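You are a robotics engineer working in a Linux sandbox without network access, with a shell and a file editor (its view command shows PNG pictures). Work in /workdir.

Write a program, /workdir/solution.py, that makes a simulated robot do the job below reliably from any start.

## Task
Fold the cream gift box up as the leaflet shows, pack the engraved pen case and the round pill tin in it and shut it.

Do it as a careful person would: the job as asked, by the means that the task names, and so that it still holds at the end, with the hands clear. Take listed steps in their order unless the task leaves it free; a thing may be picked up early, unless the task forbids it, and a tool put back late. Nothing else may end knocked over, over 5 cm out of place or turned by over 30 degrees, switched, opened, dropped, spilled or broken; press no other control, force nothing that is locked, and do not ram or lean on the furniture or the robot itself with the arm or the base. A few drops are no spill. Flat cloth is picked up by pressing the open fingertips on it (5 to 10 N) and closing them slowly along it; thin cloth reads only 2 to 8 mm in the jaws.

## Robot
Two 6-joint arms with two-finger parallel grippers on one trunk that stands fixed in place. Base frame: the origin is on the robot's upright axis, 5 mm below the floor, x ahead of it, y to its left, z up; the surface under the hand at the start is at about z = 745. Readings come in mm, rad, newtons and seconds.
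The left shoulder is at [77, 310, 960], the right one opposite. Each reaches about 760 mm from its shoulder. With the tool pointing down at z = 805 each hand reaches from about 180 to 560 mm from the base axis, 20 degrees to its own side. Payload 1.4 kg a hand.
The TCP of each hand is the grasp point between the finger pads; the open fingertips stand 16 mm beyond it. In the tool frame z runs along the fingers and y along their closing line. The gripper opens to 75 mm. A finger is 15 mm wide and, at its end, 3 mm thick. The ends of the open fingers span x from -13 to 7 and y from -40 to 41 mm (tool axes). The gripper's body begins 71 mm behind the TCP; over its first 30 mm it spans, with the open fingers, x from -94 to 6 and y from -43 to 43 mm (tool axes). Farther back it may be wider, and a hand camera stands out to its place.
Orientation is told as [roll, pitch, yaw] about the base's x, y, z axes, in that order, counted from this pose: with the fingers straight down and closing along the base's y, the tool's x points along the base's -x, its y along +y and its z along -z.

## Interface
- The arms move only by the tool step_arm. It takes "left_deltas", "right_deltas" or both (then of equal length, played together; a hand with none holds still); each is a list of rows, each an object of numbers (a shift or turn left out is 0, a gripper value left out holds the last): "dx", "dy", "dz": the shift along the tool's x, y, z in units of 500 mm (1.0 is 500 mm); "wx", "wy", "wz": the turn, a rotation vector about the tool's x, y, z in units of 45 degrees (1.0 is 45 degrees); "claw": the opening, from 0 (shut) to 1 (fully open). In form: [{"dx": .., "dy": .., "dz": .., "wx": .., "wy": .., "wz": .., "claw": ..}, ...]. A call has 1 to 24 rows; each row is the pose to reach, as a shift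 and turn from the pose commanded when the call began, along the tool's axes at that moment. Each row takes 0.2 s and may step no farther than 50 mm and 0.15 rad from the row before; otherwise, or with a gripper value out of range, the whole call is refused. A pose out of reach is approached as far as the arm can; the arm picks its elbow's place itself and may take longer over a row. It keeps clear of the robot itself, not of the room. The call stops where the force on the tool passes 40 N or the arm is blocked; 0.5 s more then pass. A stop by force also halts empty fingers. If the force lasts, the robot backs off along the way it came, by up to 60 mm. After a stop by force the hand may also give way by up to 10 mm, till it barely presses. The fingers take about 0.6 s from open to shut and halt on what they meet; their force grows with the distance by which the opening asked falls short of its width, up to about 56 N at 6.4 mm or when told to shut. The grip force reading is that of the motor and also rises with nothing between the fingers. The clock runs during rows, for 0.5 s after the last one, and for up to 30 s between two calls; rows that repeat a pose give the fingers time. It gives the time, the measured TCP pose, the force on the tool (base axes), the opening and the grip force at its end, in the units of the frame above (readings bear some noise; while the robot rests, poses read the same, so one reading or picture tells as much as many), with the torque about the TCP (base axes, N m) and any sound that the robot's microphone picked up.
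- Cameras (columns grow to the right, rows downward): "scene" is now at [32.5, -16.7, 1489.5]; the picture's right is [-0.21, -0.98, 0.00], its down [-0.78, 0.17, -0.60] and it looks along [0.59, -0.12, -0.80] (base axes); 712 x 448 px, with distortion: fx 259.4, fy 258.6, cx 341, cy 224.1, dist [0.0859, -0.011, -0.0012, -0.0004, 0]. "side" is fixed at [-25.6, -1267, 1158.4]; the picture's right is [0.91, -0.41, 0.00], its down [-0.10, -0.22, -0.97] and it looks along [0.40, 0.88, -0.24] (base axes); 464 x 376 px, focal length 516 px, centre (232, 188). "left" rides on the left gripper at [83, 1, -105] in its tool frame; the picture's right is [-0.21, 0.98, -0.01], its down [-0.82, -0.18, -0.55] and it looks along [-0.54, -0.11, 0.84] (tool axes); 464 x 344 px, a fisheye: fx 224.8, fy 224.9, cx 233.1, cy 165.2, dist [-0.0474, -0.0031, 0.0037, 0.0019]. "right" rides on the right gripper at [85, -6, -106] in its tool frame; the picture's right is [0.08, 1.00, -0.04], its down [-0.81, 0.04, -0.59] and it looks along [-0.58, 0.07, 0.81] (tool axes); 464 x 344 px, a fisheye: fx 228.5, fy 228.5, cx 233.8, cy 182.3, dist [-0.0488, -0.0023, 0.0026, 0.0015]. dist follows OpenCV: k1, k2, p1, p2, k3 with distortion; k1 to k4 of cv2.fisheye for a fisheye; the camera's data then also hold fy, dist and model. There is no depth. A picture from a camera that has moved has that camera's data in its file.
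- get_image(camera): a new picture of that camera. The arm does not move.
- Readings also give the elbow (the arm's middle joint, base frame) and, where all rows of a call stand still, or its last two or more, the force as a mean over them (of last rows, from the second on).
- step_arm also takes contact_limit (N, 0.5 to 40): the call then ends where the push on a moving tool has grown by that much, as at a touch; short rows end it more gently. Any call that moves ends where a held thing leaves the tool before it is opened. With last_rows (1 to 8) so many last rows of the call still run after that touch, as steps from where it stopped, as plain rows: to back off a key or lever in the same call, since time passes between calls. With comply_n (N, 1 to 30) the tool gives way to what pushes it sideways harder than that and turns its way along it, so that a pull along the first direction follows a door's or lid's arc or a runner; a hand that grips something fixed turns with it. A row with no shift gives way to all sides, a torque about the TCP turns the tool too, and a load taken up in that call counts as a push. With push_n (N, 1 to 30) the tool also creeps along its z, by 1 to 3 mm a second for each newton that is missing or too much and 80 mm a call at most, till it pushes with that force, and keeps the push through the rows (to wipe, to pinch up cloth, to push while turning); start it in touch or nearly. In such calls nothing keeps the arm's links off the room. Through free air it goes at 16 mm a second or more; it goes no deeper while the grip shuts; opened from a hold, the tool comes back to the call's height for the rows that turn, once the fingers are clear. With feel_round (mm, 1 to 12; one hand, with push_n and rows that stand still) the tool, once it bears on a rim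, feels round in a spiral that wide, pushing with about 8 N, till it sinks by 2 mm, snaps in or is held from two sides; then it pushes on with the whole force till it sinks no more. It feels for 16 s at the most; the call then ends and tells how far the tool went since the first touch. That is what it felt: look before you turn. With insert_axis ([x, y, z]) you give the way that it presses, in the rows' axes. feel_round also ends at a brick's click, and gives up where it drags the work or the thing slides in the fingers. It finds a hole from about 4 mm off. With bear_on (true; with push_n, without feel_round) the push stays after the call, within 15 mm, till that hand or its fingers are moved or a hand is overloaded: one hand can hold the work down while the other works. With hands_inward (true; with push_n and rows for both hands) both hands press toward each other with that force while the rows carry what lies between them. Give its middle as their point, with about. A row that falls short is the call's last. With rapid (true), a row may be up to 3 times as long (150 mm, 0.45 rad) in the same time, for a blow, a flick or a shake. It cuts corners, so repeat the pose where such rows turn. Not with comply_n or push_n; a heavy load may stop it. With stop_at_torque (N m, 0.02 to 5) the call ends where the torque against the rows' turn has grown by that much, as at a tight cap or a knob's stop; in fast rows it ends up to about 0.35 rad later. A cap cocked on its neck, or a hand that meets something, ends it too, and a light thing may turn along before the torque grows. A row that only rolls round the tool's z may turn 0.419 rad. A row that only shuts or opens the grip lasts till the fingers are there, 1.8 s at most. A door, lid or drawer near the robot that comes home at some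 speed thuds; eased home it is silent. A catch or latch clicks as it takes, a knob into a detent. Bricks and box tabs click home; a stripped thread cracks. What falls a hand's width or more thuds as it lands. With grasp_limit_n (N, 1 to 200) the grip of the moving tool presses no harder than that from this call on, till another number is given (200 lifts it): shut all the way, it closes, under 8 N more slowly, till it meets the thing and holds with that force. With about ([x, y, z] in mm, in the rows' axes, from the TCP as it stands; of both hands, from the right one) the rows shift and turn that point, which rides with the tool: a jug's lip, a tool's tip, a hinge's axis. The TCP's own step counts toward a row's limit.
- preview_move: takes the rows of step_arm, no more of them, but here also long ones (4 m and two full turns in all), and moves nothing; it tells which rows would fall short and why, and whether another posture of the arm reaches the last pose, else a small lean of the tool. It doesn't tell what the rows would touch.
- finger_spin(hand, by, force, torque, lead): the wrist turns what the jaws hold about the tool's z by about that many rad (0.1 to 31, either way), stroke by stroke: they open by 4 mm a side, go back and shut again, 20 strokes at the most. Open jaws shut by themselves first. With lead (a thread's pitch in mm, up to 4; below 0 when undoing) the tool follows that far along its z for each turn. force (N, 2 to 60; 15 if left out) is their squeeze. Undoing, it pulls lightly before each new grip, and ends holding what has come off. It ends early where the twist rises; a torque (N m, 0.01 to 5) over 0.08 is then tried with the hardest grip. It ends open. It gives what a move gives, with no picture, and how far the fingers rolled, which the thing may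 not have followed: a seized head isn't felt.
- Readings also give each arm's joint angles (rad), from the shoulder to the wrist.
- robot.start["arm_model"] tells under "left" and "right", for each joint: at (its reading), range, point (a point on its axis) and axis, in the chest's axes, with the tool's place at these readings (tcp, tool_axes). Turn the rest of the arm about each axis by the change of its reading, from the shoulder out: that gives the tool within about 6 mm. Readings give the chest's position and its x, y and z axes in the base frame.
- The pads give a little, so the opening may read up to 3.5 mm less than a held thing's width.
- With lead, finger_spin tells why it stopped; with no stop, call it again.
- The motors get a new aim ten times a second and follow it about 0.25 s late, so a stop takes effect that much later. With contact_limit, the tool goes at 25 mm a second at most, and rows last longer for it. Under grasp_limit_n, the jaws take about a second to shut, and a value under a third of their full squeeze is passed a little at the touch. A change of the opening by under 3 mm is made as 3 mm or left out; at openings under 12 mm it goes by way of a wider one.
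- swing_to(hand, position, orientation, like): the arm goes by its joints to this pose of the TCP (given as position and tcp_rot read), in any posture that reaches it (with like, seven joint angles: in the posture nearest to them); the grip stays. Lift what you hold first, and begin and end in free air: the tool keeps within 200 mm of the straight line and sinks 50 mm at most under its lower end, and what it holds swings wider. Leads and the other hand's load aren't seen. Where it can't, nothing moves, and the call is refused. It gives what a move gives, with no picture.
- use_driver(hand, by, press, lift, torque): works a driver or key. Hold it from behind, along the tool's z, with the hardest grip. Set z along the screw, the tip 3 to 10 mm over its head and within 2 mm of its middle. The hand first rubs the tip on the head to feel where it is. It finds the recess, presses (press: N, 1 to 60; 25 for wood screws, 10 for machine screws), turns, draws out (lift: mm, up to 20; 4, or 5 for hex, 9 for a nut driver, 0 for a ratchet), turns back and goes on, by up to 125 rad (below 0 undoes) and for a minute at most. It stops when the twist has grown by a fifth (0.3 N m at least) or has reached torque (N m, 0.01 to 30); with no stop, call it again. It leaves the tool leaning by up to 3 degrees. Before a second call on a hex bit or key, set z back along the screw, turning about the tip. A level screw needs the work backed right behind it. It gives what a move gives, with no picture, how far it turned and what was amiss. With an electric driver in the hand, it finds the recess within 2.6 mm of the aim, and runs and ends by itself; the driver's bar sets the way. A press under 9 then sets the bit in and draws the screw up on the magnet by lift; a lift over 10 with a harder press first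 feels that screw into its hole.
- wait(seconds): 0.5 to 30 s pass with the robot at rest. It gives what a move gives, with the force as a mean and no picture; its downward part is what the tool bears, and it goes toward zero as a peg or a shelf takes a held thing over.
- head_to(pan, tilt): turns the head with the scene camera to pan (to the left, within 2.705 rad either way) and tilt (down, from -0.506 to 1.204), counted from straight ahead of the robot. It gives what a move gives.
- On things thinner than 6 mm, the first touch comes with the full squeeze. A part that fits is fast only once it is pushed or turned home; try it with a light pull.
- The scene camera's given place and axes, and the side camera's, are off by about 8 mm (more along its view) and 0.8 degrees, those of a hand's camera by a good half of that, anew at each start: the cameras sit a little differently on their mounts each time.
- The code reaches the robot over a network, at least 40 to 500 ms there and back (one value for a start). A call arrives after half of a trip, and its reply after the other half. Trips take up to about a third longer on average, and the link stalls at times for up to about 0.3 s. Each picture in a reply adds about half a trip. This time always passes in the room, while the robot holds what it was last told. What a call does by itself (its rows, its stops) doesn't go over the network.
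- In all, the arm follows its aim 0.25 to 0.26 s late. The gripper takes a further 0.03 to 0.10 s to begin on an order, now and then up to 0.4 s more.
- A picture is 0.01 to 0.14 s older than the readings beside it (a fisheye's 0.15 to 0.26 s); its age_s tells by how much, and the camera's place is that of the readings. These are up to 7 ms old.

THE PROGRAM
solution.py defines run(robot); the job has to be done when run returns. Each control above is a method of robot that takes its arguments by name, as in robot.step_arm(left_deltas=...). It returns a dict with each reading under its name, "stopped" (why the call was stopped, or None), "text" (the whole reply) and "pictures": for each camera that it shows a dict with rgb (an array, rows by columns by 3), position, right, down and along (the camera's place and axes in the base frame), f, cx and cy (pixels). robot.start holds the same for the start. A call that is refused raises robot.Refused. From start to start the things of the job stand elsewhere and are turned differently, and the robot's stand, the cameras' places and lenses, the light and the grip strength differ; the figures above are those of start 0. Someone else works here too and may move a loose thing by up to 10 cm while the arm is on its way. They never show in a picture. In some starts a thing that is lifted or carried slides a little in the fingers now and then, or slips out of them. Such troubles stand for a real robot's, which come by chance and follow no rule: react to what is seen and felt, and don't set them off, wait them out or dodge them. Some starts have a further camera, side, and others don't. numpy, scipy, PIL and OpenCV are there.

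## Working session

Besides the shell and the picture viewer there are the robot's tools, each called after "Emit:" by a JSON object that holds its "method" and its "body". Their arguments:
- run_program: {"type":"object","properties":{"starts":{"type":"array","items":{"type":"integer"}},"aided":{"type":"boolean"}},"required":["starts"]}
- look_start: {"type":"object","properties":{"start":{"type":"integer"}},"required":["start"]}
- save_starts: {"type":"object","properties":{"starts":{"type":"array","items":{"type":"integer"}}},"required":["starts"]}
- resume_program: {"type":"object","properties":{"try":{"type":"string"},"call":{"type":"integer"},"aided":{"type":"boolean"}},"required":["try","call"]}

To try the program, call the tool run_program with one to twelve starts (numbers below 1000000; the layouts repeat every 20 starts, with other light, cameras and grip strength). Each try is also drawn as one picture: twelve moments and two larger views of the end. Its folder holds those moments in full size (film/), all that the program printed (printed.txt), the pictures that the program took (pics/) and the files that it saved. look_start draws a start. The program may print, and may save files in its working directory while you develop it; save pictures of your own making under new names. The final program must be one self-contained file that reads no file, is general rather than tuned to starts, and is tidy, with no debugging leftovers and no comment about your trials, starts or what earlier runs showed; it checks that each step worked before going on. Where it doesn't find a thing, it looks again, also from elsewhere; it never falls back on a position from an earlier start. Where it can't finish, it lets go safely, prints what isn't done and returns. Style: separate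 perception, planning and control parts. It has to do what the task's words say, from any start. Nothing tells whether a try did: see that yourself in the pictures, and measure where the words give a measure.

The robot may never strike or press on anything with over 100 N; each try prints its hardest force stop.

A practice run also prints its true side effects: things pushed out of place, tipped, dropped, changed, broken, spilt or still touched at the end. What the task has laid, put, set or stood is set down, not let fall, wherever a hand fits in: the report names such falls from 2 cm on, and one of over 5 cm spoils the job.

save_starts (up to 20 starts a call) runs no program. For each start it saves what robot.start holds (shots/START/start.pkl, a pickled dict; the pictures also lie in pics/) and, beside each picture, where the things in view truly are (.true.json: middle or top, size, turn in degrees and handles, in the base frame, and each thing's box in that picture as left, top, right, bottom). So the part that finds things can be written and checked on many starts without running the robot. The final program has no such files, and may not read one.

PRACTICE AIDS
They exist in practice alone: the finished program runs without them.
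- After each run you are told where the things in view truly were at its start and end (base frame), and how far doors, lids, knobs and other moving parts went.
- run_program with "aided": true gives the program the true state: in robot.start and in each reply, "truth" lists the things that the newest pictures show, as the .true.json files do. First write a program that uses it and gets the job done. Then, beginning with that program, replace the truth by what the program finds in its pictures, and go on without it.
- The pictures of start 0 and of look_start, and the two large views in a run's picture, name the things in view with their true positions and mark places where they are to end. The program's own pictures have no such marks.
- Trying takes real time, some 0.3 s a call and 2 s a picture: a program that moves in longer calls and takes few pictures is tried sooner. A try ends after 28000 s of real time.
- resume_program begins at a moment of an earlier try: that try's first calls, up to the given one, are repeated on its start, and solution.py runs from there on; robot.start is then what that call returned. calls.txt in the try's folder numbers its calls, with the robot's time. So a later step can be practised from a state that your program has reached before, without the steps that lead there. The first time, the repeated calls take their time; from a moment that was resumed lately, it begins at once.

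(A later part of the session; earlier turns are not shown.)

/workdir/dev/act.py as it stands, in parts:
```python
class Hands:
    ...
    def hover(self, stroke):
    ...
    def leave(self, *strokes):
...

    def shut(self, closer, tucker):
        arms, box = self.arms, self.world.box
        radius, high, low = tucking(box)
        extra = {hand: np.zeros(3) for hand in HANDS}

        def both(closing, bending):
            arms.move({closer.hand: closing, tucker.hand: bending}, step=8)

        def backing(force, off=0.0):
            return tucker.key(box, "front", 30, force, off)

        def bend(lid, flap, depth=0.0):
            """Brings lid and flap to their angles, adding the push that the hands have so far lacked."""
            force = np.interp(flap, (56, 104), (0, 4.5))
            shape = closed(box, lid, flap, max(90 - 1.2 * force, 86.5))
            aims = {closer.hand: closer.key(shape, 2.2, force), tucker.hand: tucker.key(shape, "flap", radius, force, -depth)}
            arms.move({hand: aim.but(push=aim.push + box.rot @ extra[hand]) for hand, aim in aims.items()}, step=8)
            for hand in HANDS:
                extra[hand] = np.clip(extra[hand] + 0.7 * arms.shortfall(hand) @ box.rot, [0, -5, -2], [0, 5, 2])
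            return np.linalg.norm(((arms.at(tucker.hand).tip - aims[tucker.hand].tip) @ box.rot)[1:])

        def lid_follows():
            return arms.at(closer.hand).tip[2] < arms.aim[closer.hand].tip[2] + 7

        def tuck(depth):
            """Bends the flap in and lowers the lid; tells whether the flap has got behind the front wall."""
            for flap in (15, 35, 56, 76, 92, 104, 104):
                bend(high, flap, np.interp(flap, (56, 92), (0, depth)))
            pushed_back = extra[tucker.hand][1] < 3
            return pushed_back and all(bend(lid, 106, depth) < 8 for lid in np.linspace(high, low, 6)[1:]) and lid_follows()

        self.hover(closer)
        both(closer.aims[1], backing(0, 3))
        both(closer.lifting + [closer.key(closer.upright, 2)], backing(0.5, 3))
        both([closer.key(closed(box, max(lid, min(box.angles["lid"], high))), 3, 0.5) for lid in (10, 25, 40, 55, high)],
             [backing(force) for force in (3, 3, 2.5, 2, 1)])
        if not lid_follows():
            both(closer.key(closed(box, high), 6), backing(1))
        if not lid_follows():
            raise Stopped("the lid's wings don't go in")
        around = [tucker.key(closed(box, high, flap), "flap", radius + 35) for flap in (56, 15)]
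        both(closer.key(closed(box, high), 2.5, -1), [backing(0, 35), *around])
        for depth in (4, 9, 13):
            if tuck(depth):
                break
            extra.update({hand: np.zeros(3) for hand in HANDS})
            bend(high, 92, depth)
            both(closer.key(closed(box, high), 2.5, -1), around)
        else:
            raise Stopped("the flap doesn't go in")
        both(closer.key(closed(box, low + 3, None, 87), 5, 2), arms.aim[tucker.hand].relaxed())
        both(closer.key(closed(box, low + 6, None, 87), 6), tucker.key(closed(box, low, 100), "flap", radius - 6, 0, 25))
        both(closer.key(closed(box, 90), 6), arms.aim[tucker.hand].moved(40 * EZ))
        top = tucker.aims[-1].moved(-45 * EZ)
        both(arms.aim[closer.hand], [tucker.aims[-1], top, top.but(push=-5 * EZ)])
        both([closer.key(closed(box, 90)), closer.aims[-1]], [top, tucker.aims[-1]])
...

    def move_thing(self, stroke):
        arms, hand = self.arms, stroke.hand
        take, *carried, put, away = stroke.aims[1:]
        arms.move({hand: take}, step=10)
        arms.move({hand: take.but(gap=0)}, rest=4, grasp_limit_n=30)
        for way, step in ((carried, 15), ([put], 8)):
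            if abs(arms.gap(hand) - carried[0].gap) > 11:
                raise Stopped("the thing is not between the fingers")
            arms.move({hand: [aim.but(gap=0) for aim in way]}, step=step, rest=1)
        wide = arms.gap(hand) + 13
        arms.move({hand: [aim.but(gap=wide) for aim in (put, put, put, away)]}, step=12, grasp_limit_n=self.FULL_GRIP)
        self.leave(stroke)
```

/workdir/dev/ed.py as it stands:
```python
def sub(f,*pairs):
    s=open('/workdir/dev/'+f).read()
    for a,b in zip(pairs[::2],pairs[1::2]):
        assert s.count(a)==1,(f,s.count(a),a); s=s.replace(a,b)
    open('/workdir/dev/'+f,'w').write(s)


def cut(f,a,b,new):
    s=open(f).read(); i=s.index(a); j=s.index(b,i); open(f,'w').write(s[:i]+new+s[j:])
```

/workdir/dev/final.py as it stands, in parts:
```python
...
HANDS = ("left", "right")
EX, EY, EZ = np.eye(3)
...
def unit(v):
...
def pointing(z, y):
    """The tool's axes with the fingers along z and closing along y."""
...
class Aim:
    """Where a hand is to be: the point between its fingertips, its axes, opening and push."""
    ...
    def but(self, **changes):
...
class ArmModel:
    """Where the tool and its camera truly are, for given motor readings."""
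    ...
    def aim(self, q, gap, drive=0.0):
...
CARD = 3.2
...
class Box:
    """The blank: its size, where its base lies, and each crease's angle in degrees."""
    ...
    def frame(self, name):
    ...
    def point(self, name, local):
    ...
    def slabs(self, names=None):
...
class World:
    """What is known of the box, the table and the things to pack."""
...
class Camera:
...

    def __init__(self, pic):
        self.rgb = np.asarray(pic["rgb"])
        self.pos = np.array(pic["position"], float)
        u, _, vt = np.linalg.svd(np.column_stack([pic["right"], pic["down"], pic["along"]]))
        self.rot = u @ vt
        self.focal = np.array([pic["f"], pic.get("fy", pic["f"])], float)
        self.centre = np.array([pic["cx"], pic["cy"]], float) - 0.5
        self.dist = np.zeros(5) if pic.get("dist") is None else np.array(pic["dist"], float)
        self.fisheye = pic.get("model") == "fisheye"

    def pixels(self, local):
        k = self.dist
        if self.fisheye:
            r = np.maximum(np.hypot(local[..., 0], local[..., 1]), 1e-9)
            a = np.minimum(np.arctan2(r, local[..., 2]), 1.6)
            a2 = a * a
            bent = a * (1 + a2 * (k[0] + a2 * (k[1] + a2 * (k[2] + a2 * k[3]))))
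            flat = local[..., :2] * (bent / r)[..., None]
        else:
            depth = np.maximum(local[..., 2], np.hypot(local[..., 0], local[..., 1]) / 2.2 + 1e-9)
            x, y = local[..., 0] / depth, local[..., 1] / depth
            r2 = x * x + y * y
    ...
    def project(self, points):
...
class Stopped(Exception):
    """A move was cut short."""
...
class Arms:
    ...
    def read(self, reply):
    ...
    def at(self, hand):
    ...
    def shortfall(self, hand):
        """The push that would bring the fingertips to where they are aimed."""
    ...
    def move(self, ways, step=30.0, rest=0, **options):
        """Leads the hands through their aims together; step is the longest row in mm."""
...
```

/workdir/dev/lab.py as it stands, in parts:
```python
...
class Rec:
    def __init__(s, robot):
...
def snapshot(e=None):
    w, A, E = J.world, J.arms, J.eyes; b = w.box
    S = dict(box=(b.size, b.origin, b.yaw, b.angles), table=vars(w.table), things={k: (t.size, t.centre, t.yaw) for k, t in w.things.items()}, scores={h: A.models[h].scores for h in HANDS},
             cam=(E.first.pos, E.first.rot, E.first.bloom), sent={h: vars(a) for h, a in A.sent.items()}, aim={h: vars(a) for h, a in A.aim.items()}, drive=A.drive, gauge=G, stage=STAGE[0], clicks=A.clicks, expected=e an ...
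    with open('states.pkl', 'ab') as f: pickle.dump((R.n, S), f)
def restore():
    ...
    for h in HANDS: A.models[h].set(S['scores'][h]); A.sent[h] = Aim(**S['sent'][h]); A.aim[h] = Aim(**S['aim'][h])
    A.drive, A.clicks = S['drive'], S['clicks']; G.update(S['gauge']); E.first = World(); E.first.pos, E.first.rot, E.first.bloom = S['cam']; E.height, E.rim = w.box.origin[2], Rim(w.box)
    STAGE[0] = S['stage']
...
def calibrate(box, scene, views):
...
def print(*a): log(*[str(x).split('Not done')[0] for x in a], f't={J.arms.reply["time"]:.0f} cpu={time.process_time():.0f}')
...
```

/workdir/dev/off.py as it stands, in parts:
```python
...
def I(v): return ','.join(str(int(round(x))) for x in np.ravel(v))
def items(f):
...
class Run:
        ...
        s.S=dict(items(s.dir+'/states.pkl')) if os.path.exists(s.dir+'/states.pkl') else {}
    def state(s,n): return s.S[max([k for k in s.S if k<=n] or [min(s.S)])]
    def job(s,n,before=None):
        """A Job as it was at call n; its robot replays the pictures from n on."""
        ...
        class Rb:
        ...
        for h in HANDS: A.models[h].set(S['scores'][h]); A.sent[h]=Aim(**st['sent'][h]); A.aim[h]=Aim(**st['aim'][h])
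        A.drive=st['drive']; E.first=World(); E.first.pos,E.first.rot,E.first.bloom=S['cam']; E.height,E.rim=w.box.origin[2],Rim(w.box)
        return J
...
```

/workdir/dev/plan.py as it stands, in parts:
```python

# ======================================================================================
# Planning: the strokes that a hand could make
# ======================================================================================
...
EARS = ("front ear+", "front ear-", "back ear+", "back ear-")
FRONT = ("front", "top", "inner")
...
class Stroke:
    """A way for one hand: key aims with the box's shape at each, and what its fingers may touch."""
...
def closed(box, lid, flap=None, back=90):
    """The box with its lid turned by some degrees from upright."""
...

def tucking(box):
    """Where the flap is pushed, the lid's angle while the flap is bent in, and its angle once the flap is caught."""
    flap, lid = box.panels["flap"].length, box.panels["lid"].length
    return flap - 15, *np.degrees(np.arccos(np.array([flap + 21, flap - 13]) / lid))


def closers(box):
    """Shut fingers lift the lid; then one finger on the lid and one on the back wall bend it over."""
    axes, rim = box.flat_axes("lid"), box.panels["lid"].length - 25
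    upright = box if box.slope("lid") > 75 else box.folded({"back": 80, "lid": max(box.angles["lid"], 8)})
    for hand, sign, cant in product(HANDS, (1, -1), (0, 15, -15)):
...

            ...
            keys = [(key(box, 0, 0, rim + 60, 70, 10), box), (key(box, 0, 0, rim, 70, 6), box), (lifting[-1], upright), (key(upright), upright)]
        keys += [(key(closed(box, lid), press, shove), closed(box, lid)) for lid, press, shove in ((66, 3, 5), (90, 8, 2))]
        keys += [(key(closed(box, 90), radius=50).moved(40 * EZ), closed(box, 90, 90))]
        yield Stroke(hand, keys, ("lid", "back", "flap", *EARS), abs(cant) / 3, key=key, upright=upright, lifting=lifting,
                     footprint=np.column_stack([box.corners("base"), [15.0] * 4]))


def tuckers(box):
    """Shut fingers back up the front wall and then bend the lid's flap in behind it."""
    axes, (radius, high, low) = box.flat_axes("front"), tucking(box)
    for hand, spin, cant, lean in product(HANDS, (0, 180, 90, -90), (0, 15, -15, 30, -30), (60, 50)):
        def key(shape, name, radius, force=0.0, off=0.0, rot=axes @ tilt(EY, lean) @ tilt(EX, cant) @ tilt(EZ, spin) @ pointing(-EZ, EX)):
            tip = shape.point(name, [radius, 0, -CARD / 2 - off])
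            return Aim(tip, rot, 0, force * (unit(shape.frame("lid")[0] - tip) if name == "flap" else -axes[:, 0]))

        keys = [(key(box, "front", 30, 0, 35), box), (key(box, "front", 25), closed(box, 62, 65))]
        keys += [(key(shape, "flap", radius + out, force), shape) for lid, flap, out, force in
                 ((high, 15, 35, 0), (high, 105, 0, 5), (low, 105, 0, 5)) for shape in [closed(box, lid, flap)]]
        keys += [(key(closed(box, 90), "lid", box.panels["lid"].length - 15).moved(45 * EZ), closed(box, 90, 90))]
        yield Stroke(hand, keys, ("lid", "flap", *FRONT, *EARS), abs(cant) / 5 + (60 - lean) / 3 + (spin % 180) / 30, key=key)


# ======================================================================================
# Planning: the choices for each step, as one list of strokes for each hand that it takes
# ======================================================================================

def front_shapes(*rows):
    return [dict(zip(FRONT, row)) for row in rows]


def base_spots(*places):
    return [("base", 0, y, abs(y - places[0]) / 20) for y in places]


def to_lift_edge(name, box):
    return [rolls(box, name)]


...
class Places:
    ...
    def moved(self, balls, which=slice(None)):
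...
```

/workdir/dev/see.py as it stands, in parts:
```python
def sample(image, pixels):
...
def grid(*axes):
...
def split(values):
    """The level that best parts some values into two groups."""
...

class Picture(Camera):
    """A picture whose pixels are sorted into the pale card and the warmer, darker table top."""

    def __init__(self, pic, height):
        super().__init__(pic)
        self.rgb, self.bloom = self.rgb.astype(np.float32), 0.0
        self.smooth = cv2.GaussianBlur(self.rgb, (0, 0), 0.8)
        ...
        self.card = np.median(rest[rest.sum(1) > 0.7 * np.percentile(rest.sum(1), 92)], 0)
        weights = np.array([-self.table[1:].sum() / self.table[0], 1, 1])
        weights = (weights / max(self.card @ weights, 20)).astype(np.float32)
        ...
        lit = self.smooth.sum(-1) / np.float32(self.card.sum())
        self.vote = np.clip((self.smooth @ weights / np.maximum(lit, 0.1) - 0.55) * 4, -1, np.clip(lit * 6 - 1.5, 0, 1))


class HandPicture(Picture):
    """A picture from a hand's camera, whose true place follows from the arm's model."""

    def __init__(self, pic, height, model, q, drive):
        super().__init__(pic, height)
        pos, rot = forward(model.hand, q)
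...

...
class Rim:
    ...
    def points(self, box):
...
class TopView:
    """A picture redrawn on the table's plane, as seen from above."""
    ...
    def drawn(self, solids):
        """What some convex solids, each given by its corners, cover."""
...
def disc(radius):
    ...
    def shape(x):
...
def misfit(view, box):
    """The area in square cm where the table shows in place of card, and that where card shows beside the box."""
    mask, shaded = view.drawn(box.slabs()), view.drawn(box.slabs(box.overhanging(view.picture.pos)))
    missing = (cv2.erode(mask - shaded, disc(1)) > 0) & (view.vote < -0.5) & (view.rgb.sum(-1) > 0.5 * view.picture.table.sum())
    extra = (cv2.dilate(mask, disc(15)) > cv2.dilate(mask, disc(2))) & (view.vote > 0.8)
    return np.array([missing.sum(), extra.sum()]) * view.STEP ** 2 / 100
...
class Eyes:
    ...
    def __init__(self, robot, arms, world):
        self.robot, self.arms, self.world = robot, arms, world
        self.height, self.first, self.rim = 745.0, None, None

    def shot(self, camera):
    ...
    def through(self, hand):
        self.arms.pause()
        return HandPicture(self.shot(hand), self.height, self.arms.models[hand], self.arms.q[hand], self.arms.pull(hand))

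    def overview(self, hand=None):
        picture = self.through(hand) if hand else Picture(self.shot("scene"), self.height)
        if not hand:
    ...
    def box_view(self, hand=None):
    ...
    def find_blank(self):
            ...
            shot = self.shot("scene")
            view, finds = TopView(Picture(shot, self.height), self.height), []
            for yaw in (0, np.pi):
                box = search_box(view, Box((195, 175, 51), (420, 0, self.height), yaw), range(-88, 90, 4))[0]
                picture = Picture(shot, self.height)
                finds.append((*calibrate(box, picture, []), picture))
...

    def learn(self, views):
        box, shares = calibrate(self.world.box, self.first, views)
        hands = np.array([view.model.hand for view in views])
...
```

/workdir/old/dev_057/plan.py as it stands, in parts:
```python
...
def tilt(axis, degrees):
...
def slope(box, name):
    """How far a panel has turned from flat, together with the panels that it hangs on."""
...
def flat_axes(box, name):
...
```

View /tmp/a.png

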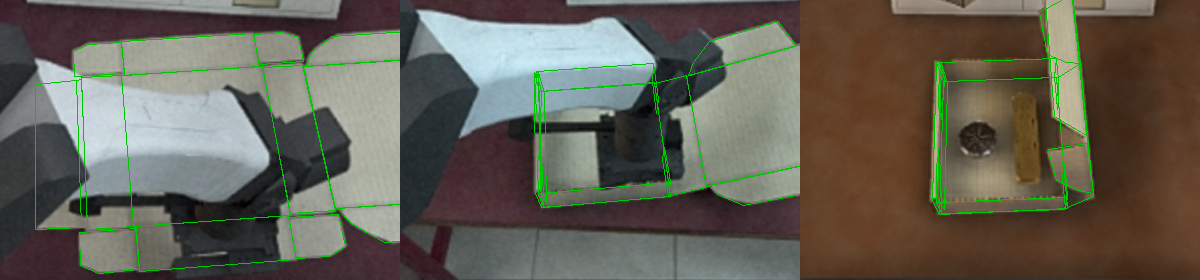

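```bash
cd /workdir/dev && python3 - <<'E'
from ed import sub,cut
cut('plan.py','def tucking(box):','def closers(box):','''def tucking(box):
    """Where the flap is pushed; the lid's angles when the hands change, while the flap is bent and once it is caught."""
    flap, lid = box.panels["flap"].length, box.panels["lid"].length
    return flap - 15, *np.degrees(np.arccos(np.array([flap + 41, flap + 14, flap - 12]) / lid))


''')
sub('plan.py','''        keys += [(key(closed(box, lid), press, shove), closed(box, lid)) for lid, press, shove in ((66, 3, 5), (90, 8, 2))]
        keys += [(key(closed(box, 90), radius=50).moved(40 * EZ), closed(box, 90, 90))]
''','''        keys += [(key(ajar, 3, 5), ajar), (key(ajar).moved(30 * EZ + 25 * axes[:, 0]), closed(box, 90, 90))]
''','''    axes, rim = box.flat_axes("lid"), box.panels["lid"].length - 25
''','''    axes, rim, ajar = box.flat_axes("lid"), box.panels["lid"].length - 25, closed(box, tucking(box)[1])
''')
cut('plan.py','def tuckers(box):','# ======================================================================================\n# Planning: the choices','''def tuckers(box):
    """Shut fingers back up the front wall; then one finger takes over the lid while the other bends the flap in."""
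    axes, (radius, ajar, high, low) = box.flat_axes("front"), tucking(box)
    for hand, sign, cant, lean in product(HANDS, (1, -1), (0, 12, -12, 24, -24), (60, 50)):
        def facing(lean, sign=sign, cant=cant):
            return axes @ tilt(EY, lean) @ tilt(EX, cant) @ pointing(-EZ, sign * EX)

        def backing(force, off=0.0, rot=facing(lean)):
            return Aim(box.point("front", [30, 0, -CARD / 2 - off]), rot, 0, -force * axes[:, 0])

        def key(shape, force=0.0, depth=0.0, gap=radius + 14, sign=sign, facing=facing):
            tip = shape.point("flap", [radius, 0, depth - CARD / 2])
            drop = (radius + 2) * np.sin(np.radians(shape.angles["flap"]))
            rot = facing(shape.slope("lid") - 180 + np.degrees(np.arcsin(drop / gap)))
            return Aim(tip - rot[:, 1] * sign * gap / 2, rot, gap, force * unit(shape.frame("lid")[0] - tip) - EZ)

        def pressing(lid, force, sign=sign, facing=facing):
            tip, rot = closed(box, lid, None, 88).point("lid", [box.panels["lid"].length - 35, 0, -CARD / 2]), facing(0.8 * (90 - lid))
            return Aim(tip + rot[:, 1] * sign * 33, rot, 66, -force * EZ)

        start, shut = closed(box, ajar - 8, 52), closed(box, 90, 90)
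        approach = [backing(0, 35), key(start).moved(axes[:, 0] * 100).but(rot=facing(25)), key(start).moved(12 * EZ)]
        keys = [(approach[0], box), (backing(2), closed(box, ajar))] + [(aim, closed(box, ajar)) for aim in approach[1:]]
        keys += [(key(closed(box, lid, 105), 5), closed(box, lid, 105)) for lid in (high, low)]
        keys += [(pressing(90, 7), shut), (pressing(90, 0).moved(50 * EZ), shut)]
        yield Stroke(hand, keys, ("lid", "flap", *FRONT, *EARS), abs(cant) / 3 + (60 - lean) / 3,
                     key=key, backing=backing, pressing=pressing, approach=approach)


''')
cut('act.py','    def shut(self, closer, tucker):','    def move_thing(','''    def shut(self, closer, tucker):
        """One hand bends the lid over and holds the back wall up, while the other tucks the flap in and presses the lid down."""
        arms, box = self.arms, self.world.box
        _, ajar, _, low = tucking(box)

        def both(closing, bending):
            arms.move({closer.hand: closing, tucker.hand: bending}, step=8)

        self.hover(closer)
        both(closer.aims[1], tucker.backing(0, 3))
        both(closer.lifting + [closer.key(closer.upright, 2)], tucker.backing(0.5, 3))
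        both([closer.key(closed(box, min(max(lid, box.angles["lid"]), ajar)), 3, 0.5) for lid in (10, 25, 40, ajar)],
             [tucker.backing(force) for force in (3, 3, 2.5, 1.5)])
        both(closer.key(closed(box, ajar), 2, -1), tucker.approach)
        if not any(self.tuck(closer, tucker, depth) for depth in (2, 7, 12)):
            both(closer.aims[-1], tucker.approach[1])
            raise Stopped("the flap doesn't go in")
        holding = closed(box, ajar, None, 88)
        both(closer.key(holding, 0, 1), tucker.pressing(low, 1.5))
        both(closer.key(holding, 0, 0.5), [tucker.pressing(90, 3)] + [tucker.pressing(90, 8)] * 5)
        both(closer.aims[-1], [tucker.pressing(90, 0), tucker.aims[-1]])
        self.leave(closer, tucker)

    def tuck(self, closer, tucker, depth):
        """Bends the flap in and lowers the lid; tells whether the flap has got behind the front wall."""
        arms, box = self.arms, self.world.box
        _, ajar, high, low = tucking(box)
        extra, front = dict.fromkeys(HANDS, 0.0), box.rot[:, 1]

        def bend(lid, flap):
            """Brings lid and flap to their angles, adding the push that the hands have so far lacked; tells the miss."""
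            share = np.interp(flap, (52, 104), (0, 1))
            back, force = 90 - 3.5 * share, 4.5 * share
            aims = {closer.hand: closer.key(closed(box, ajar, None, back), 0, force),
                    tucker.hand: tucker.key(closed(box, lid, flap, back), force, depth * share)}
            arms.move({hand: aim.but(push=aim.push + extra[hand] * front) for hand, aim in aims.items()}, step=8)
            for hand in HANDS:
                extra[hand] = np.clip(extra[hand] + 0.7 * arms.shortfall(hand) @ front, -4, 4)
            return ((arms.at(tucker.hand).tip - aims[tucker.hand].tip) @ box.rot)[1:].max()

        misses = [bend(lid, flap) for lid, flap in ((ajar - 8, 52), (high, 52), (high, 72), (high, 90), (high, 104), (high, 104))]
        if misses[-1] < 8 and all(bend(lid, 105) < 7 for lid in np.linspace(high, low, 5)[1:]):
            return True
        for lid, flap in ((high, 100), (high, 52), (ajar - 8, 52)):
            bend(lid, flap)
        return False

''')
cut('see.py','    def __init__(self, pic, height):\n        super().__init__(pic)\n','        weights = np.array([-self.table','''    def __init__(self, pic):
        super().__init__(pic)
        self.rgb, self.bloom = self.rgb.astype(np.float32), 0.0
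        self.smooth = cv2.GaussianBlur(self.rgb, (0, 0), 0.8)
        self.table = self.card = self.pale = self.light = self.vote = None

    def colours(self, points):
        colours = sample(self.smooth, self.project(points))
        return colours[colours.sum(1) > 45]

    def guess_palette(self, height):
        """The table's colour and the card's, from a picture that shows much of both and little else."""
        work = grid(np.arange(230, 560, 8), np.arange(-450, 450, 8), [height]).reshape(-1, 3)
        colours = np.vstack([self.colours(work), [[90, 50, 40], [200, 200, 180]]])
        redness = colours[:, 0] / (colours.sum(1) + 20)
        warm = redness > split(redness)
        return np.median(colours[warm], 0), lit_colour(colours[~warm])

    def sort(self, table, card):
        self.table, self.card = table, card
''')
sub('see.py','''class Picture(Camera):''','''def lit_colour(colours):
    return np.median(colours[colours.sum(1) > 0.7 * np.percentile(colours.sum(1), 92)], 0)


class Picture(Camera):''','''np.clip(lit * 6 - 1.5, 0, 1))
''','''np.clip(lit * 6 - 1.5, 0, 1))
        return self
''','''pic, height, model, q, drive):
        super().__init__(pic, height)''','''pic, model, q, drive):
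        super().__init__(pic)''',
'''HandPicture(self.shot(hand), self.height, self''','''HandPicture(self.shot(hand), self''',
'''self.through(hand) if hand else Picture(self.shot("scene"), self.height)''','''(self.through(hand) if hand else Picture(self.shot("scene"))).sort(*self.palettes[hand or "scene"])''',
'''        self.height, self.first, self.rim = 745.0, None, None''','''        self.height, self.first, self.rim, self.palettes = 745.0, None, None, {}''',
'''            view, finds = TopView(Picture(shot, self.height), self.height), []''','''            palette = self.palettes["scene"] = Picture(shot).guess_palette(self.height)
            view, finds = TopView(Picture(shot).sort(*palette), self.height), []''',
'''picture = Picture(shot, self.height)''','''picture = Picture(shot).sort(*palette)''',
'''    def learn(self, views):
''','''    def learn_colours(self, views):
        """Finds how the table and the card look to the hands' cameras, at places that the head camera shows."""
        above = TopView(self.first, self.height)
        blank = above.drawn(self.world.box.slabs())
        bare = self.world.table.bare & (above.vote < -0.5) & (cv2.dilate(blank, disc(50)) > cv2.dilate(blank, disc(12)))
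        for hand in HANDS:
            table, card = (np.vstack([view.colours(above.points[where][::23]) for view in views if view.model.hand == hand] + [usual])
                           for where, usual in zip((bare, cv2.erode(blank, disc(12)) > 0), self.palettes["scene"]))
            self.palettes[hand] = np.median(table, 0), lit_colour(card)
        for view in views:
            view.sort(*self.palettes[view.model.hand])

    def learn(self, views):
        self.learn_colours(views)
''','''    missing = (cv2.erode(mask - shaded, disc(1)) > 0) & (view.vote < -0.5) & (view.rgb.sum(-1) > 0.5 * view.picture.table.sum())
''','''    border = cv2.erode(mask - shaded, disc(1)) > cv2.erode(mask, disc(9))
    missing = border & (view.vote < -0.9) & (view.rgb.sum(-1) > 0.6 * view.picture.table.sum())
''')
sub('lab.py',"cam=(E.first.pos, E.first.rot, E.first.bloom),","cam=(E.first.pos, E.first.rot, E.first.bloom), pal=E.palettes,","E.first = World();","E.palettes = S['pal']; E.first = World();")
sub('off.py',"    def state(s,n):","""    def pal(s):
        if not hasattr(s,'_pal'):
            s._pal=s.state(0).get('pal') or {}
            if not s._pal:
                ks=[k for k,e in s.L.items() if e[1]=='get_image' and k<min(s.S)]; J=s.job(min(s.S)); E=J.eyes; P=Picture(s.L[ks[0]][3]['pictures']['scene']); s._pal['scene']=P.guess_palette(745); P.sort(*s._pal['scene']); P.pos,P.rot,P.bloom=s.state(0)['cam']; E.first=P
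                s.views=[s.job(k).eyes.through(s.L[k][2]['camera']) for k in ks if s.L[k][2]['camera']!='scene']; E.learn_colours(s.views)
        return s._pal
    def state(s,n):""","E.first=World();","E.palettes=s.pal(); E.first=World();")
sub('res',"assert n in R.S, sorted(R.S)","assert n in R.S, sorted(R.S); R.S[n]['pal']=R.pal()")
E
bash mk; cat > /tmp/t.py <<'E'
exec(open('/workdir/dev/off.py').read())
for rn in sys.argv[1:]:
    R=Run(rn); pal=R.pal(); k=min(k for k,e in R.L.items() if e[1]=='get_image'); P=Picture(R.L[k][3]['pictures']['scene']).sort(*pal['scene'])
    M={h:ArmModel(h) for h in HANDS}
    for v in R.views: v.model=M[v.model.hand]
    b,sh=calibrate(Box(*R.state(0)['box']),P,R.views)
    ms=[]
    for n in [k for k,e in R.L.items() if e[1]=='get_image' and e[2]['camera']=='scene' and k>min(R.S) and k<=max(R.S)]:
        J=R.job(n); ms.append(misfit(J.eyes.box_view(),J.world.box)[0])
    print(rn,b.size,''.join(str(min(int(x*10),9)) for x in sh),I(sorted(ms)[-5:]))
E
python3 /tmp/t.py 069:0 069:1 069:17 & python3 /tmp/t.py 069:4 069:3 069:9; wait; bash simall | grep -o "[a-z_:+-]*=[0-9]*\|OK\|Stopped.*\|^[0-9]*:\|Error.*" | tr '\n' ' '
```

```text
069:4 [208.3 185.3  53.3] 96647958998899777984788698797 0,0,0,0,0
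069:3 [187.6 191.   55.5] 99889899967995997669859575887 0,0,0,0,0
069:9 [179.5 173.4  53. ] 89969997756858797764779987788 0,0,0,0,0
069:0 [204.9 190.6  55.3] 76585785543575964384644577369 0,0,0,0,0
069:1 [213.  175.2  52.4] 99888878798979588889778756969 2,2,2,2,2
069:17 [206.6 168.1  53.4] 75666664974756655866899697956 0,0,0,0,0
0: OK 1: OK 2: OK 3: OK 4: OK 5: OK 6: OK 7: OK 8: OK 9: OK 10: OK 11: OK 12: OK 13: OK 14: OK 15: OK 16: OK 17: OK 18: OK 19: OK 
```

```bash
cd /workdir/dev && bash mk lab.py && wc -l ../solution.py kin.py shape.py cam.py see.py plan.py ctl.py act.py job.py lab.py && cat out && cat mk
```

```text
  2296 ../solution.py
   186 kin.py
   239 shape.py
    47 cam.py
   516 see.py
   621 plan.py
   130 ctl.py
   254 act.py
   211 job.py
    92 lab.py
  4592 total
# out N [all]: the last N runs; steps that went as planned are shortened unless "all" is given
for r in $(bash /workdir/dev/last ${1:-1}); do echo "== $(basename $r)"; python - $r/out.txt $2 <<'P'
import sys,re
L=open(sys.argv[1]).read().split('\n'); key=lambda l:l.split(' ')[0]
for i,l in enumerate(L):
    l=re.sub(r'\[ ','[',re.sub(r'\.0?([], ])',r'\1',re.sub(' +',' ',l))).replace('stopped in row ','').replace(' hand)',')')
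    off=[abs(int(a)-int(b)) for k,a,b in re.findall(r'(\S+)=(-?\d+)(?:\^\d+)?~(-?\d+)',l) if k not in('top','inner')]
    plain=re.match(r'lift|turn|rais:|\[',l) and not re.search(r'STOP|MOVED|misfit|poserr| at |see|none',l) and max(off,default=0)<8 and (l[0]=='[' or key(l) not in map(key,L[:i]+L[i+1:]))
    if plain and len(sys.argv)<3: print(key(l).split('>')[0].replace('lift','l').replace('turn','t') if l[0]!='[' else '>'+l.split('>')[1].split(']')[0]+l[l.rindex('#'):],end=' ')
    elif i==0 and len(sys.argv)<3: print(re.sub(r'\.\d+','',l[10:]))
    elif l: print(l)
P
done
cd /workdir/dev; cat kin.py shape.py cam.py see.py plan.py ctl.py act.py job.py > /workdir/dev/final.py; cat final.py "$@" > ../solution.py
```

```bash
cd /workdir/dev && cat job.py
```

```text
# ======================================================================================
# The job
# ======================================================================================

class Job:
    """Takes the leaflet's steps in their order and looks after each whether it worked."""

    def __init__(self, robot):
        self.world, self.arms = World(), Arms(robot)
        self.eyes = Eyes(robot, self.arms, self.world)
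        self.planner = Planner(self.arms.models, self.world)
        self.hands = Hands(self.arms, self.planner, self.world)
        self.stages = {"finding the blank and the things": self.survey,
                       "raising the sides": self.raise_sides,
                       "turning the ears in": self.turn_ears,
                       "rolling the front wall in": self.lock_front,
                       "folding the lid's wings and flap": self.fold_lid,
                       "packing the pen case and the pill tin": self.pack,
                       "shutting the lid": self.shut}

    def angle(self, name):
        return self.world.box.angles[name]

    @staticmethod
    def until(done, tries, complaint, enough=None):
        """Counts tries until something is done; after the last one, it has to be good enough at least."""
        for attempt in range(tries):
            if done():
                return
            yield attempt
        if not (enough or done)():
            raise Failed(complaint)

    def carry_out(self, strokes, perform, expected, mishaps=()):
        try:
            self.hands.hover(strokes[-1])
            if self.eyes.box_moved():
                self.hands.park(strokes[-1].hand)
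                expected, mishaps = self.world.box, ()
            else:
                perform(*strokes)
        except Stopped:
            self.hands.let_go()
        self.eyes.track(expected, mishaps)

    def do(self, step, perform, outcome, attempt, mishaps=()):
        strokes = self.arrange(step, min(4 * attempt, 12))
        self.carry_out(strokes, perform, self.world.box.folded(outcome), mishaps)

    def arrange(self, step, vary=0):
        """The strokes for a step; the box is first moved to a better place if that is needed."""
        for wanted in (5, 2, 0, 0):
            strokes, margin = self.planner.choose(step(self.world.box), vary)
            if margin > wanted or not self.make_room(step, max(margin + 2, 0)):
                break
        else:
            strokes = self.planner.choose(step(self.world.box), vary)[0]
        if not strokes:
            raise Failed("there is no room for the hands")
        return strokes

    def make_room(self, step, wanted):
        move = self.planner.rearrangement(step, wanted)
        if move is None:
            return False
        goal, transport, taken = move
        for name in THINGS:
            for attempt in self.until(lambda: not in_the_way(self.world.things[name], self.world.box, taken), 5, f"the {name} is in the way"):
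                self.move_thing(name, self.planner.spare_spots(name, taken), attempt)
        strokes = self.planner.choose(transport(goal, self.world.box))[0]
        if strokes:
            self.carry_out(strokes, self.hands.drag if transport is to_drag else self.hands.pinch, goal)
        return True

    def find_thing(self, name, near=None):
        near = near or self.world.things.get(name)
        if (near and self.eyes.find_thing(name, near=near)) or self.eyes.find_thing(name):
            return
        self.world.things.pop(name, None)
        for hand, aim in self.planner.lookouts():
            self.hands.go(hand, aim)
            found = self.eyes.find_thing(name, hand)
            self.hands.park(hand)
            if found:
                return
        raise Failed(f"the {name} is nowhere to be seen")

    def move_thing(self, name, goals, attempt):
        """Takes a thing, after a close look at it, to the first of the goals that can be reached."""
        expected = None
        try:
            stroke = self.planner.thing_move(name, goals, 3 * attempt)
            self.hands.hover(stroke)
            if self.eyes.find_thing(name, stroke.hand, self.world.things[name]) or attempt > 1:
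                stroke = stroke.redrawn(self.world.things[name])
                self.hands.hover(stroke)
                self.hands.move_thing(stroke)
                expected = stroke.goal
            self.hands.park(stroke.hand)
        except Stopped:
            self.hands.let_go()
        self.find_thing(name, expected)
        self.eyes.track(self.world.box)

    def survey(self):
        self.hands.let_go()
        for _ in self.until(lambda: not self.world.doubt, 4, "the blank is not seen clearly"):
            if self.eyes.find_blank():
                views = [view for hand in HANDS for view in self.look_round(hand)]
                if not self.eyes.box_moved():
                    self.eyes.learn(views)
        self.arms.aim = {hand: self.arms.at(hand) for hand in HANDS}
        for name in THINGS:
            self.find_thing(name)

    def look_round(self, hand):
        for aim in self.planner.viewpoints(hand, 14):
            try:
                self.hands.go(hand, aim)
                yield self.eyes.through(hand)
            except Stopped:
                self.hands.let_go()
        self.hands.park(hand)

    def lift_edge(self, name):
        """Brings a flat panel's edge off the table, far enough for a finger to get under it."""
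        for attempt in self.until(lambda: self.world.box.lift(name) > 7.5, 12, f"the {name} stays flat"):
            self.do(partial(to_lift_edge, name), self.hands.roll, {name: 14}, attempt)

    def raise_sides(self):
        def room(name):
            lifted = self.world.box.folded({name: 14})
            return min(self.planner.choose(to_lift_edge(name, self.world.box))[1], self.planner.choose(to_raise_side(name, lifted))[1])

        for name in sorted(SIDES, key=room, reverse=True):
            for attempt in self.until(lambda: self.angle(name) > 70, 5, f"the {name} doesn't stand", lambda: self.angle(name) > 58):
                self.lift_edge(name)
                self.do(partial(to_raise_side, name), self.hands.hook, {name: 82}, attempt)

    def turn_ears(self):
        for name in EARS:
            for attempt in self.until(lambda: self.angle(name) > 80, 4, f"the {name} doesn't stay in", lambda: self.angle(name) > 70):
                self.do(partial(to_turn_ear, name, 157 + 10 * (self.angle(name) > 65)), self.hands.pinch, {name: 90}, attempt)

    def lock_front(self):
        def locked():
            return self.angle("front") > 80 and self.world.box.slope("inner") > 230

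        for attempt in self.until(locked, 10, "the front wall doesn't lock"):
            if self.angle("front") < 22:
                self.lift_edge("inner")
                self.do(to_raise_front, self.hands.pinch, dict(zip(FRONT, (46, 1, 10))), attempt)
            elif self.world.box.slope("inner") < 85:
                self.do(to_crease_top, self.hands.pinch, dict(zip(FRONT, (40, 50, 10))), attempt // 3)
            else:
                home, *sprung = front_shapes((89, 81, 98), (48, 56, 18), (50, 55, 58))
                self.do(to_curl_inner, self.hands.curl, home | dict.fromkeys(SIDES, 88), attempt // 3, sprung)

    def fold_lid(self):
        for attempt in self.until(lambda: self.world.box.slope("lid") > 9, 4, "the back wall doesn't come up"):
            for name in (*WINGS, "flap"):
                self.lift_edge(name)
            self.do(to_raise_back, self.hands.pinch, {"back": 20}, attempt)
        for name, most, rest in ((WINGS[0], 169, 97), (WINGS[1], 169, 97), ("flap", 104, 57)):
            for attempt in self.until(lambda: self.angle(name) > rest - 11, 4, f"the {name} doesn't stay up", lambda: self.angle(name) > rest - 17):
                self.do(partial(to_fold_on_lid, name, most + 3 * attempt), self.hands.hook, {name: rest}, attempt)
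                for retry in self.until(lambda: self.angle("base") > -8, 3, "the box stays tipped up"):
                    self.do(to_level, self.hands.level, {"base": 0}, retry)

    def pack(self):
        self.arrange(to_shut)
        for name in [*THINGS] * 2:
            self.find_thing(name)
            for attempt in self.until(lambda: packed(self.world.things[name], self.world.box), 6, f"the {name} is not in the box"):
                self.move_thing(name, [seat(name, self.world.box)], attempt)

    def shut(self):
        def is_shut():
            return self.world.box.slope("lid") > 172 and self.angle("flap") > 78

        down, *ajar = (dict(zip(("back", "lid", "flap"), row)) for row in ((88, 93, 86), (87, 80, 95), (80, 45, 55), (83, 50, 0)))
        for attempt in self.until(is_shut, 4, "the lid doesn't stay shut"):
            self.do(to_shut, self.hands.shut, down, attempt, ajar)
            self.eyes.track(self.world.box, [down, *ajar], [*self.look_aslant()])

    def look_aslant(self):
        for hand in HANDS:
            aim = self.planner.side_view(hand)
            try:
                if aim:
                    self.hands.go(hand, aim)
                    yield self.eyes.box_view(hand)
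                    self.hands.park(hand)
            except Stopped:
                self.hands.let_go()


def run(robot):
    job = Job(robot)
    remaining = list(job.stages)
    try:
        while remaining:
            job.stages[remaining[0]]()
            remaining.pop(0)
    except (Failed, Stopped, robot.Refused) as trouble:
        job.hands.let_go()
        print(f"Stopped because {trouble}. Not done: {'; '.join(remaining)}.")
    else:
        print("The box is folded, packed and shut.")
```

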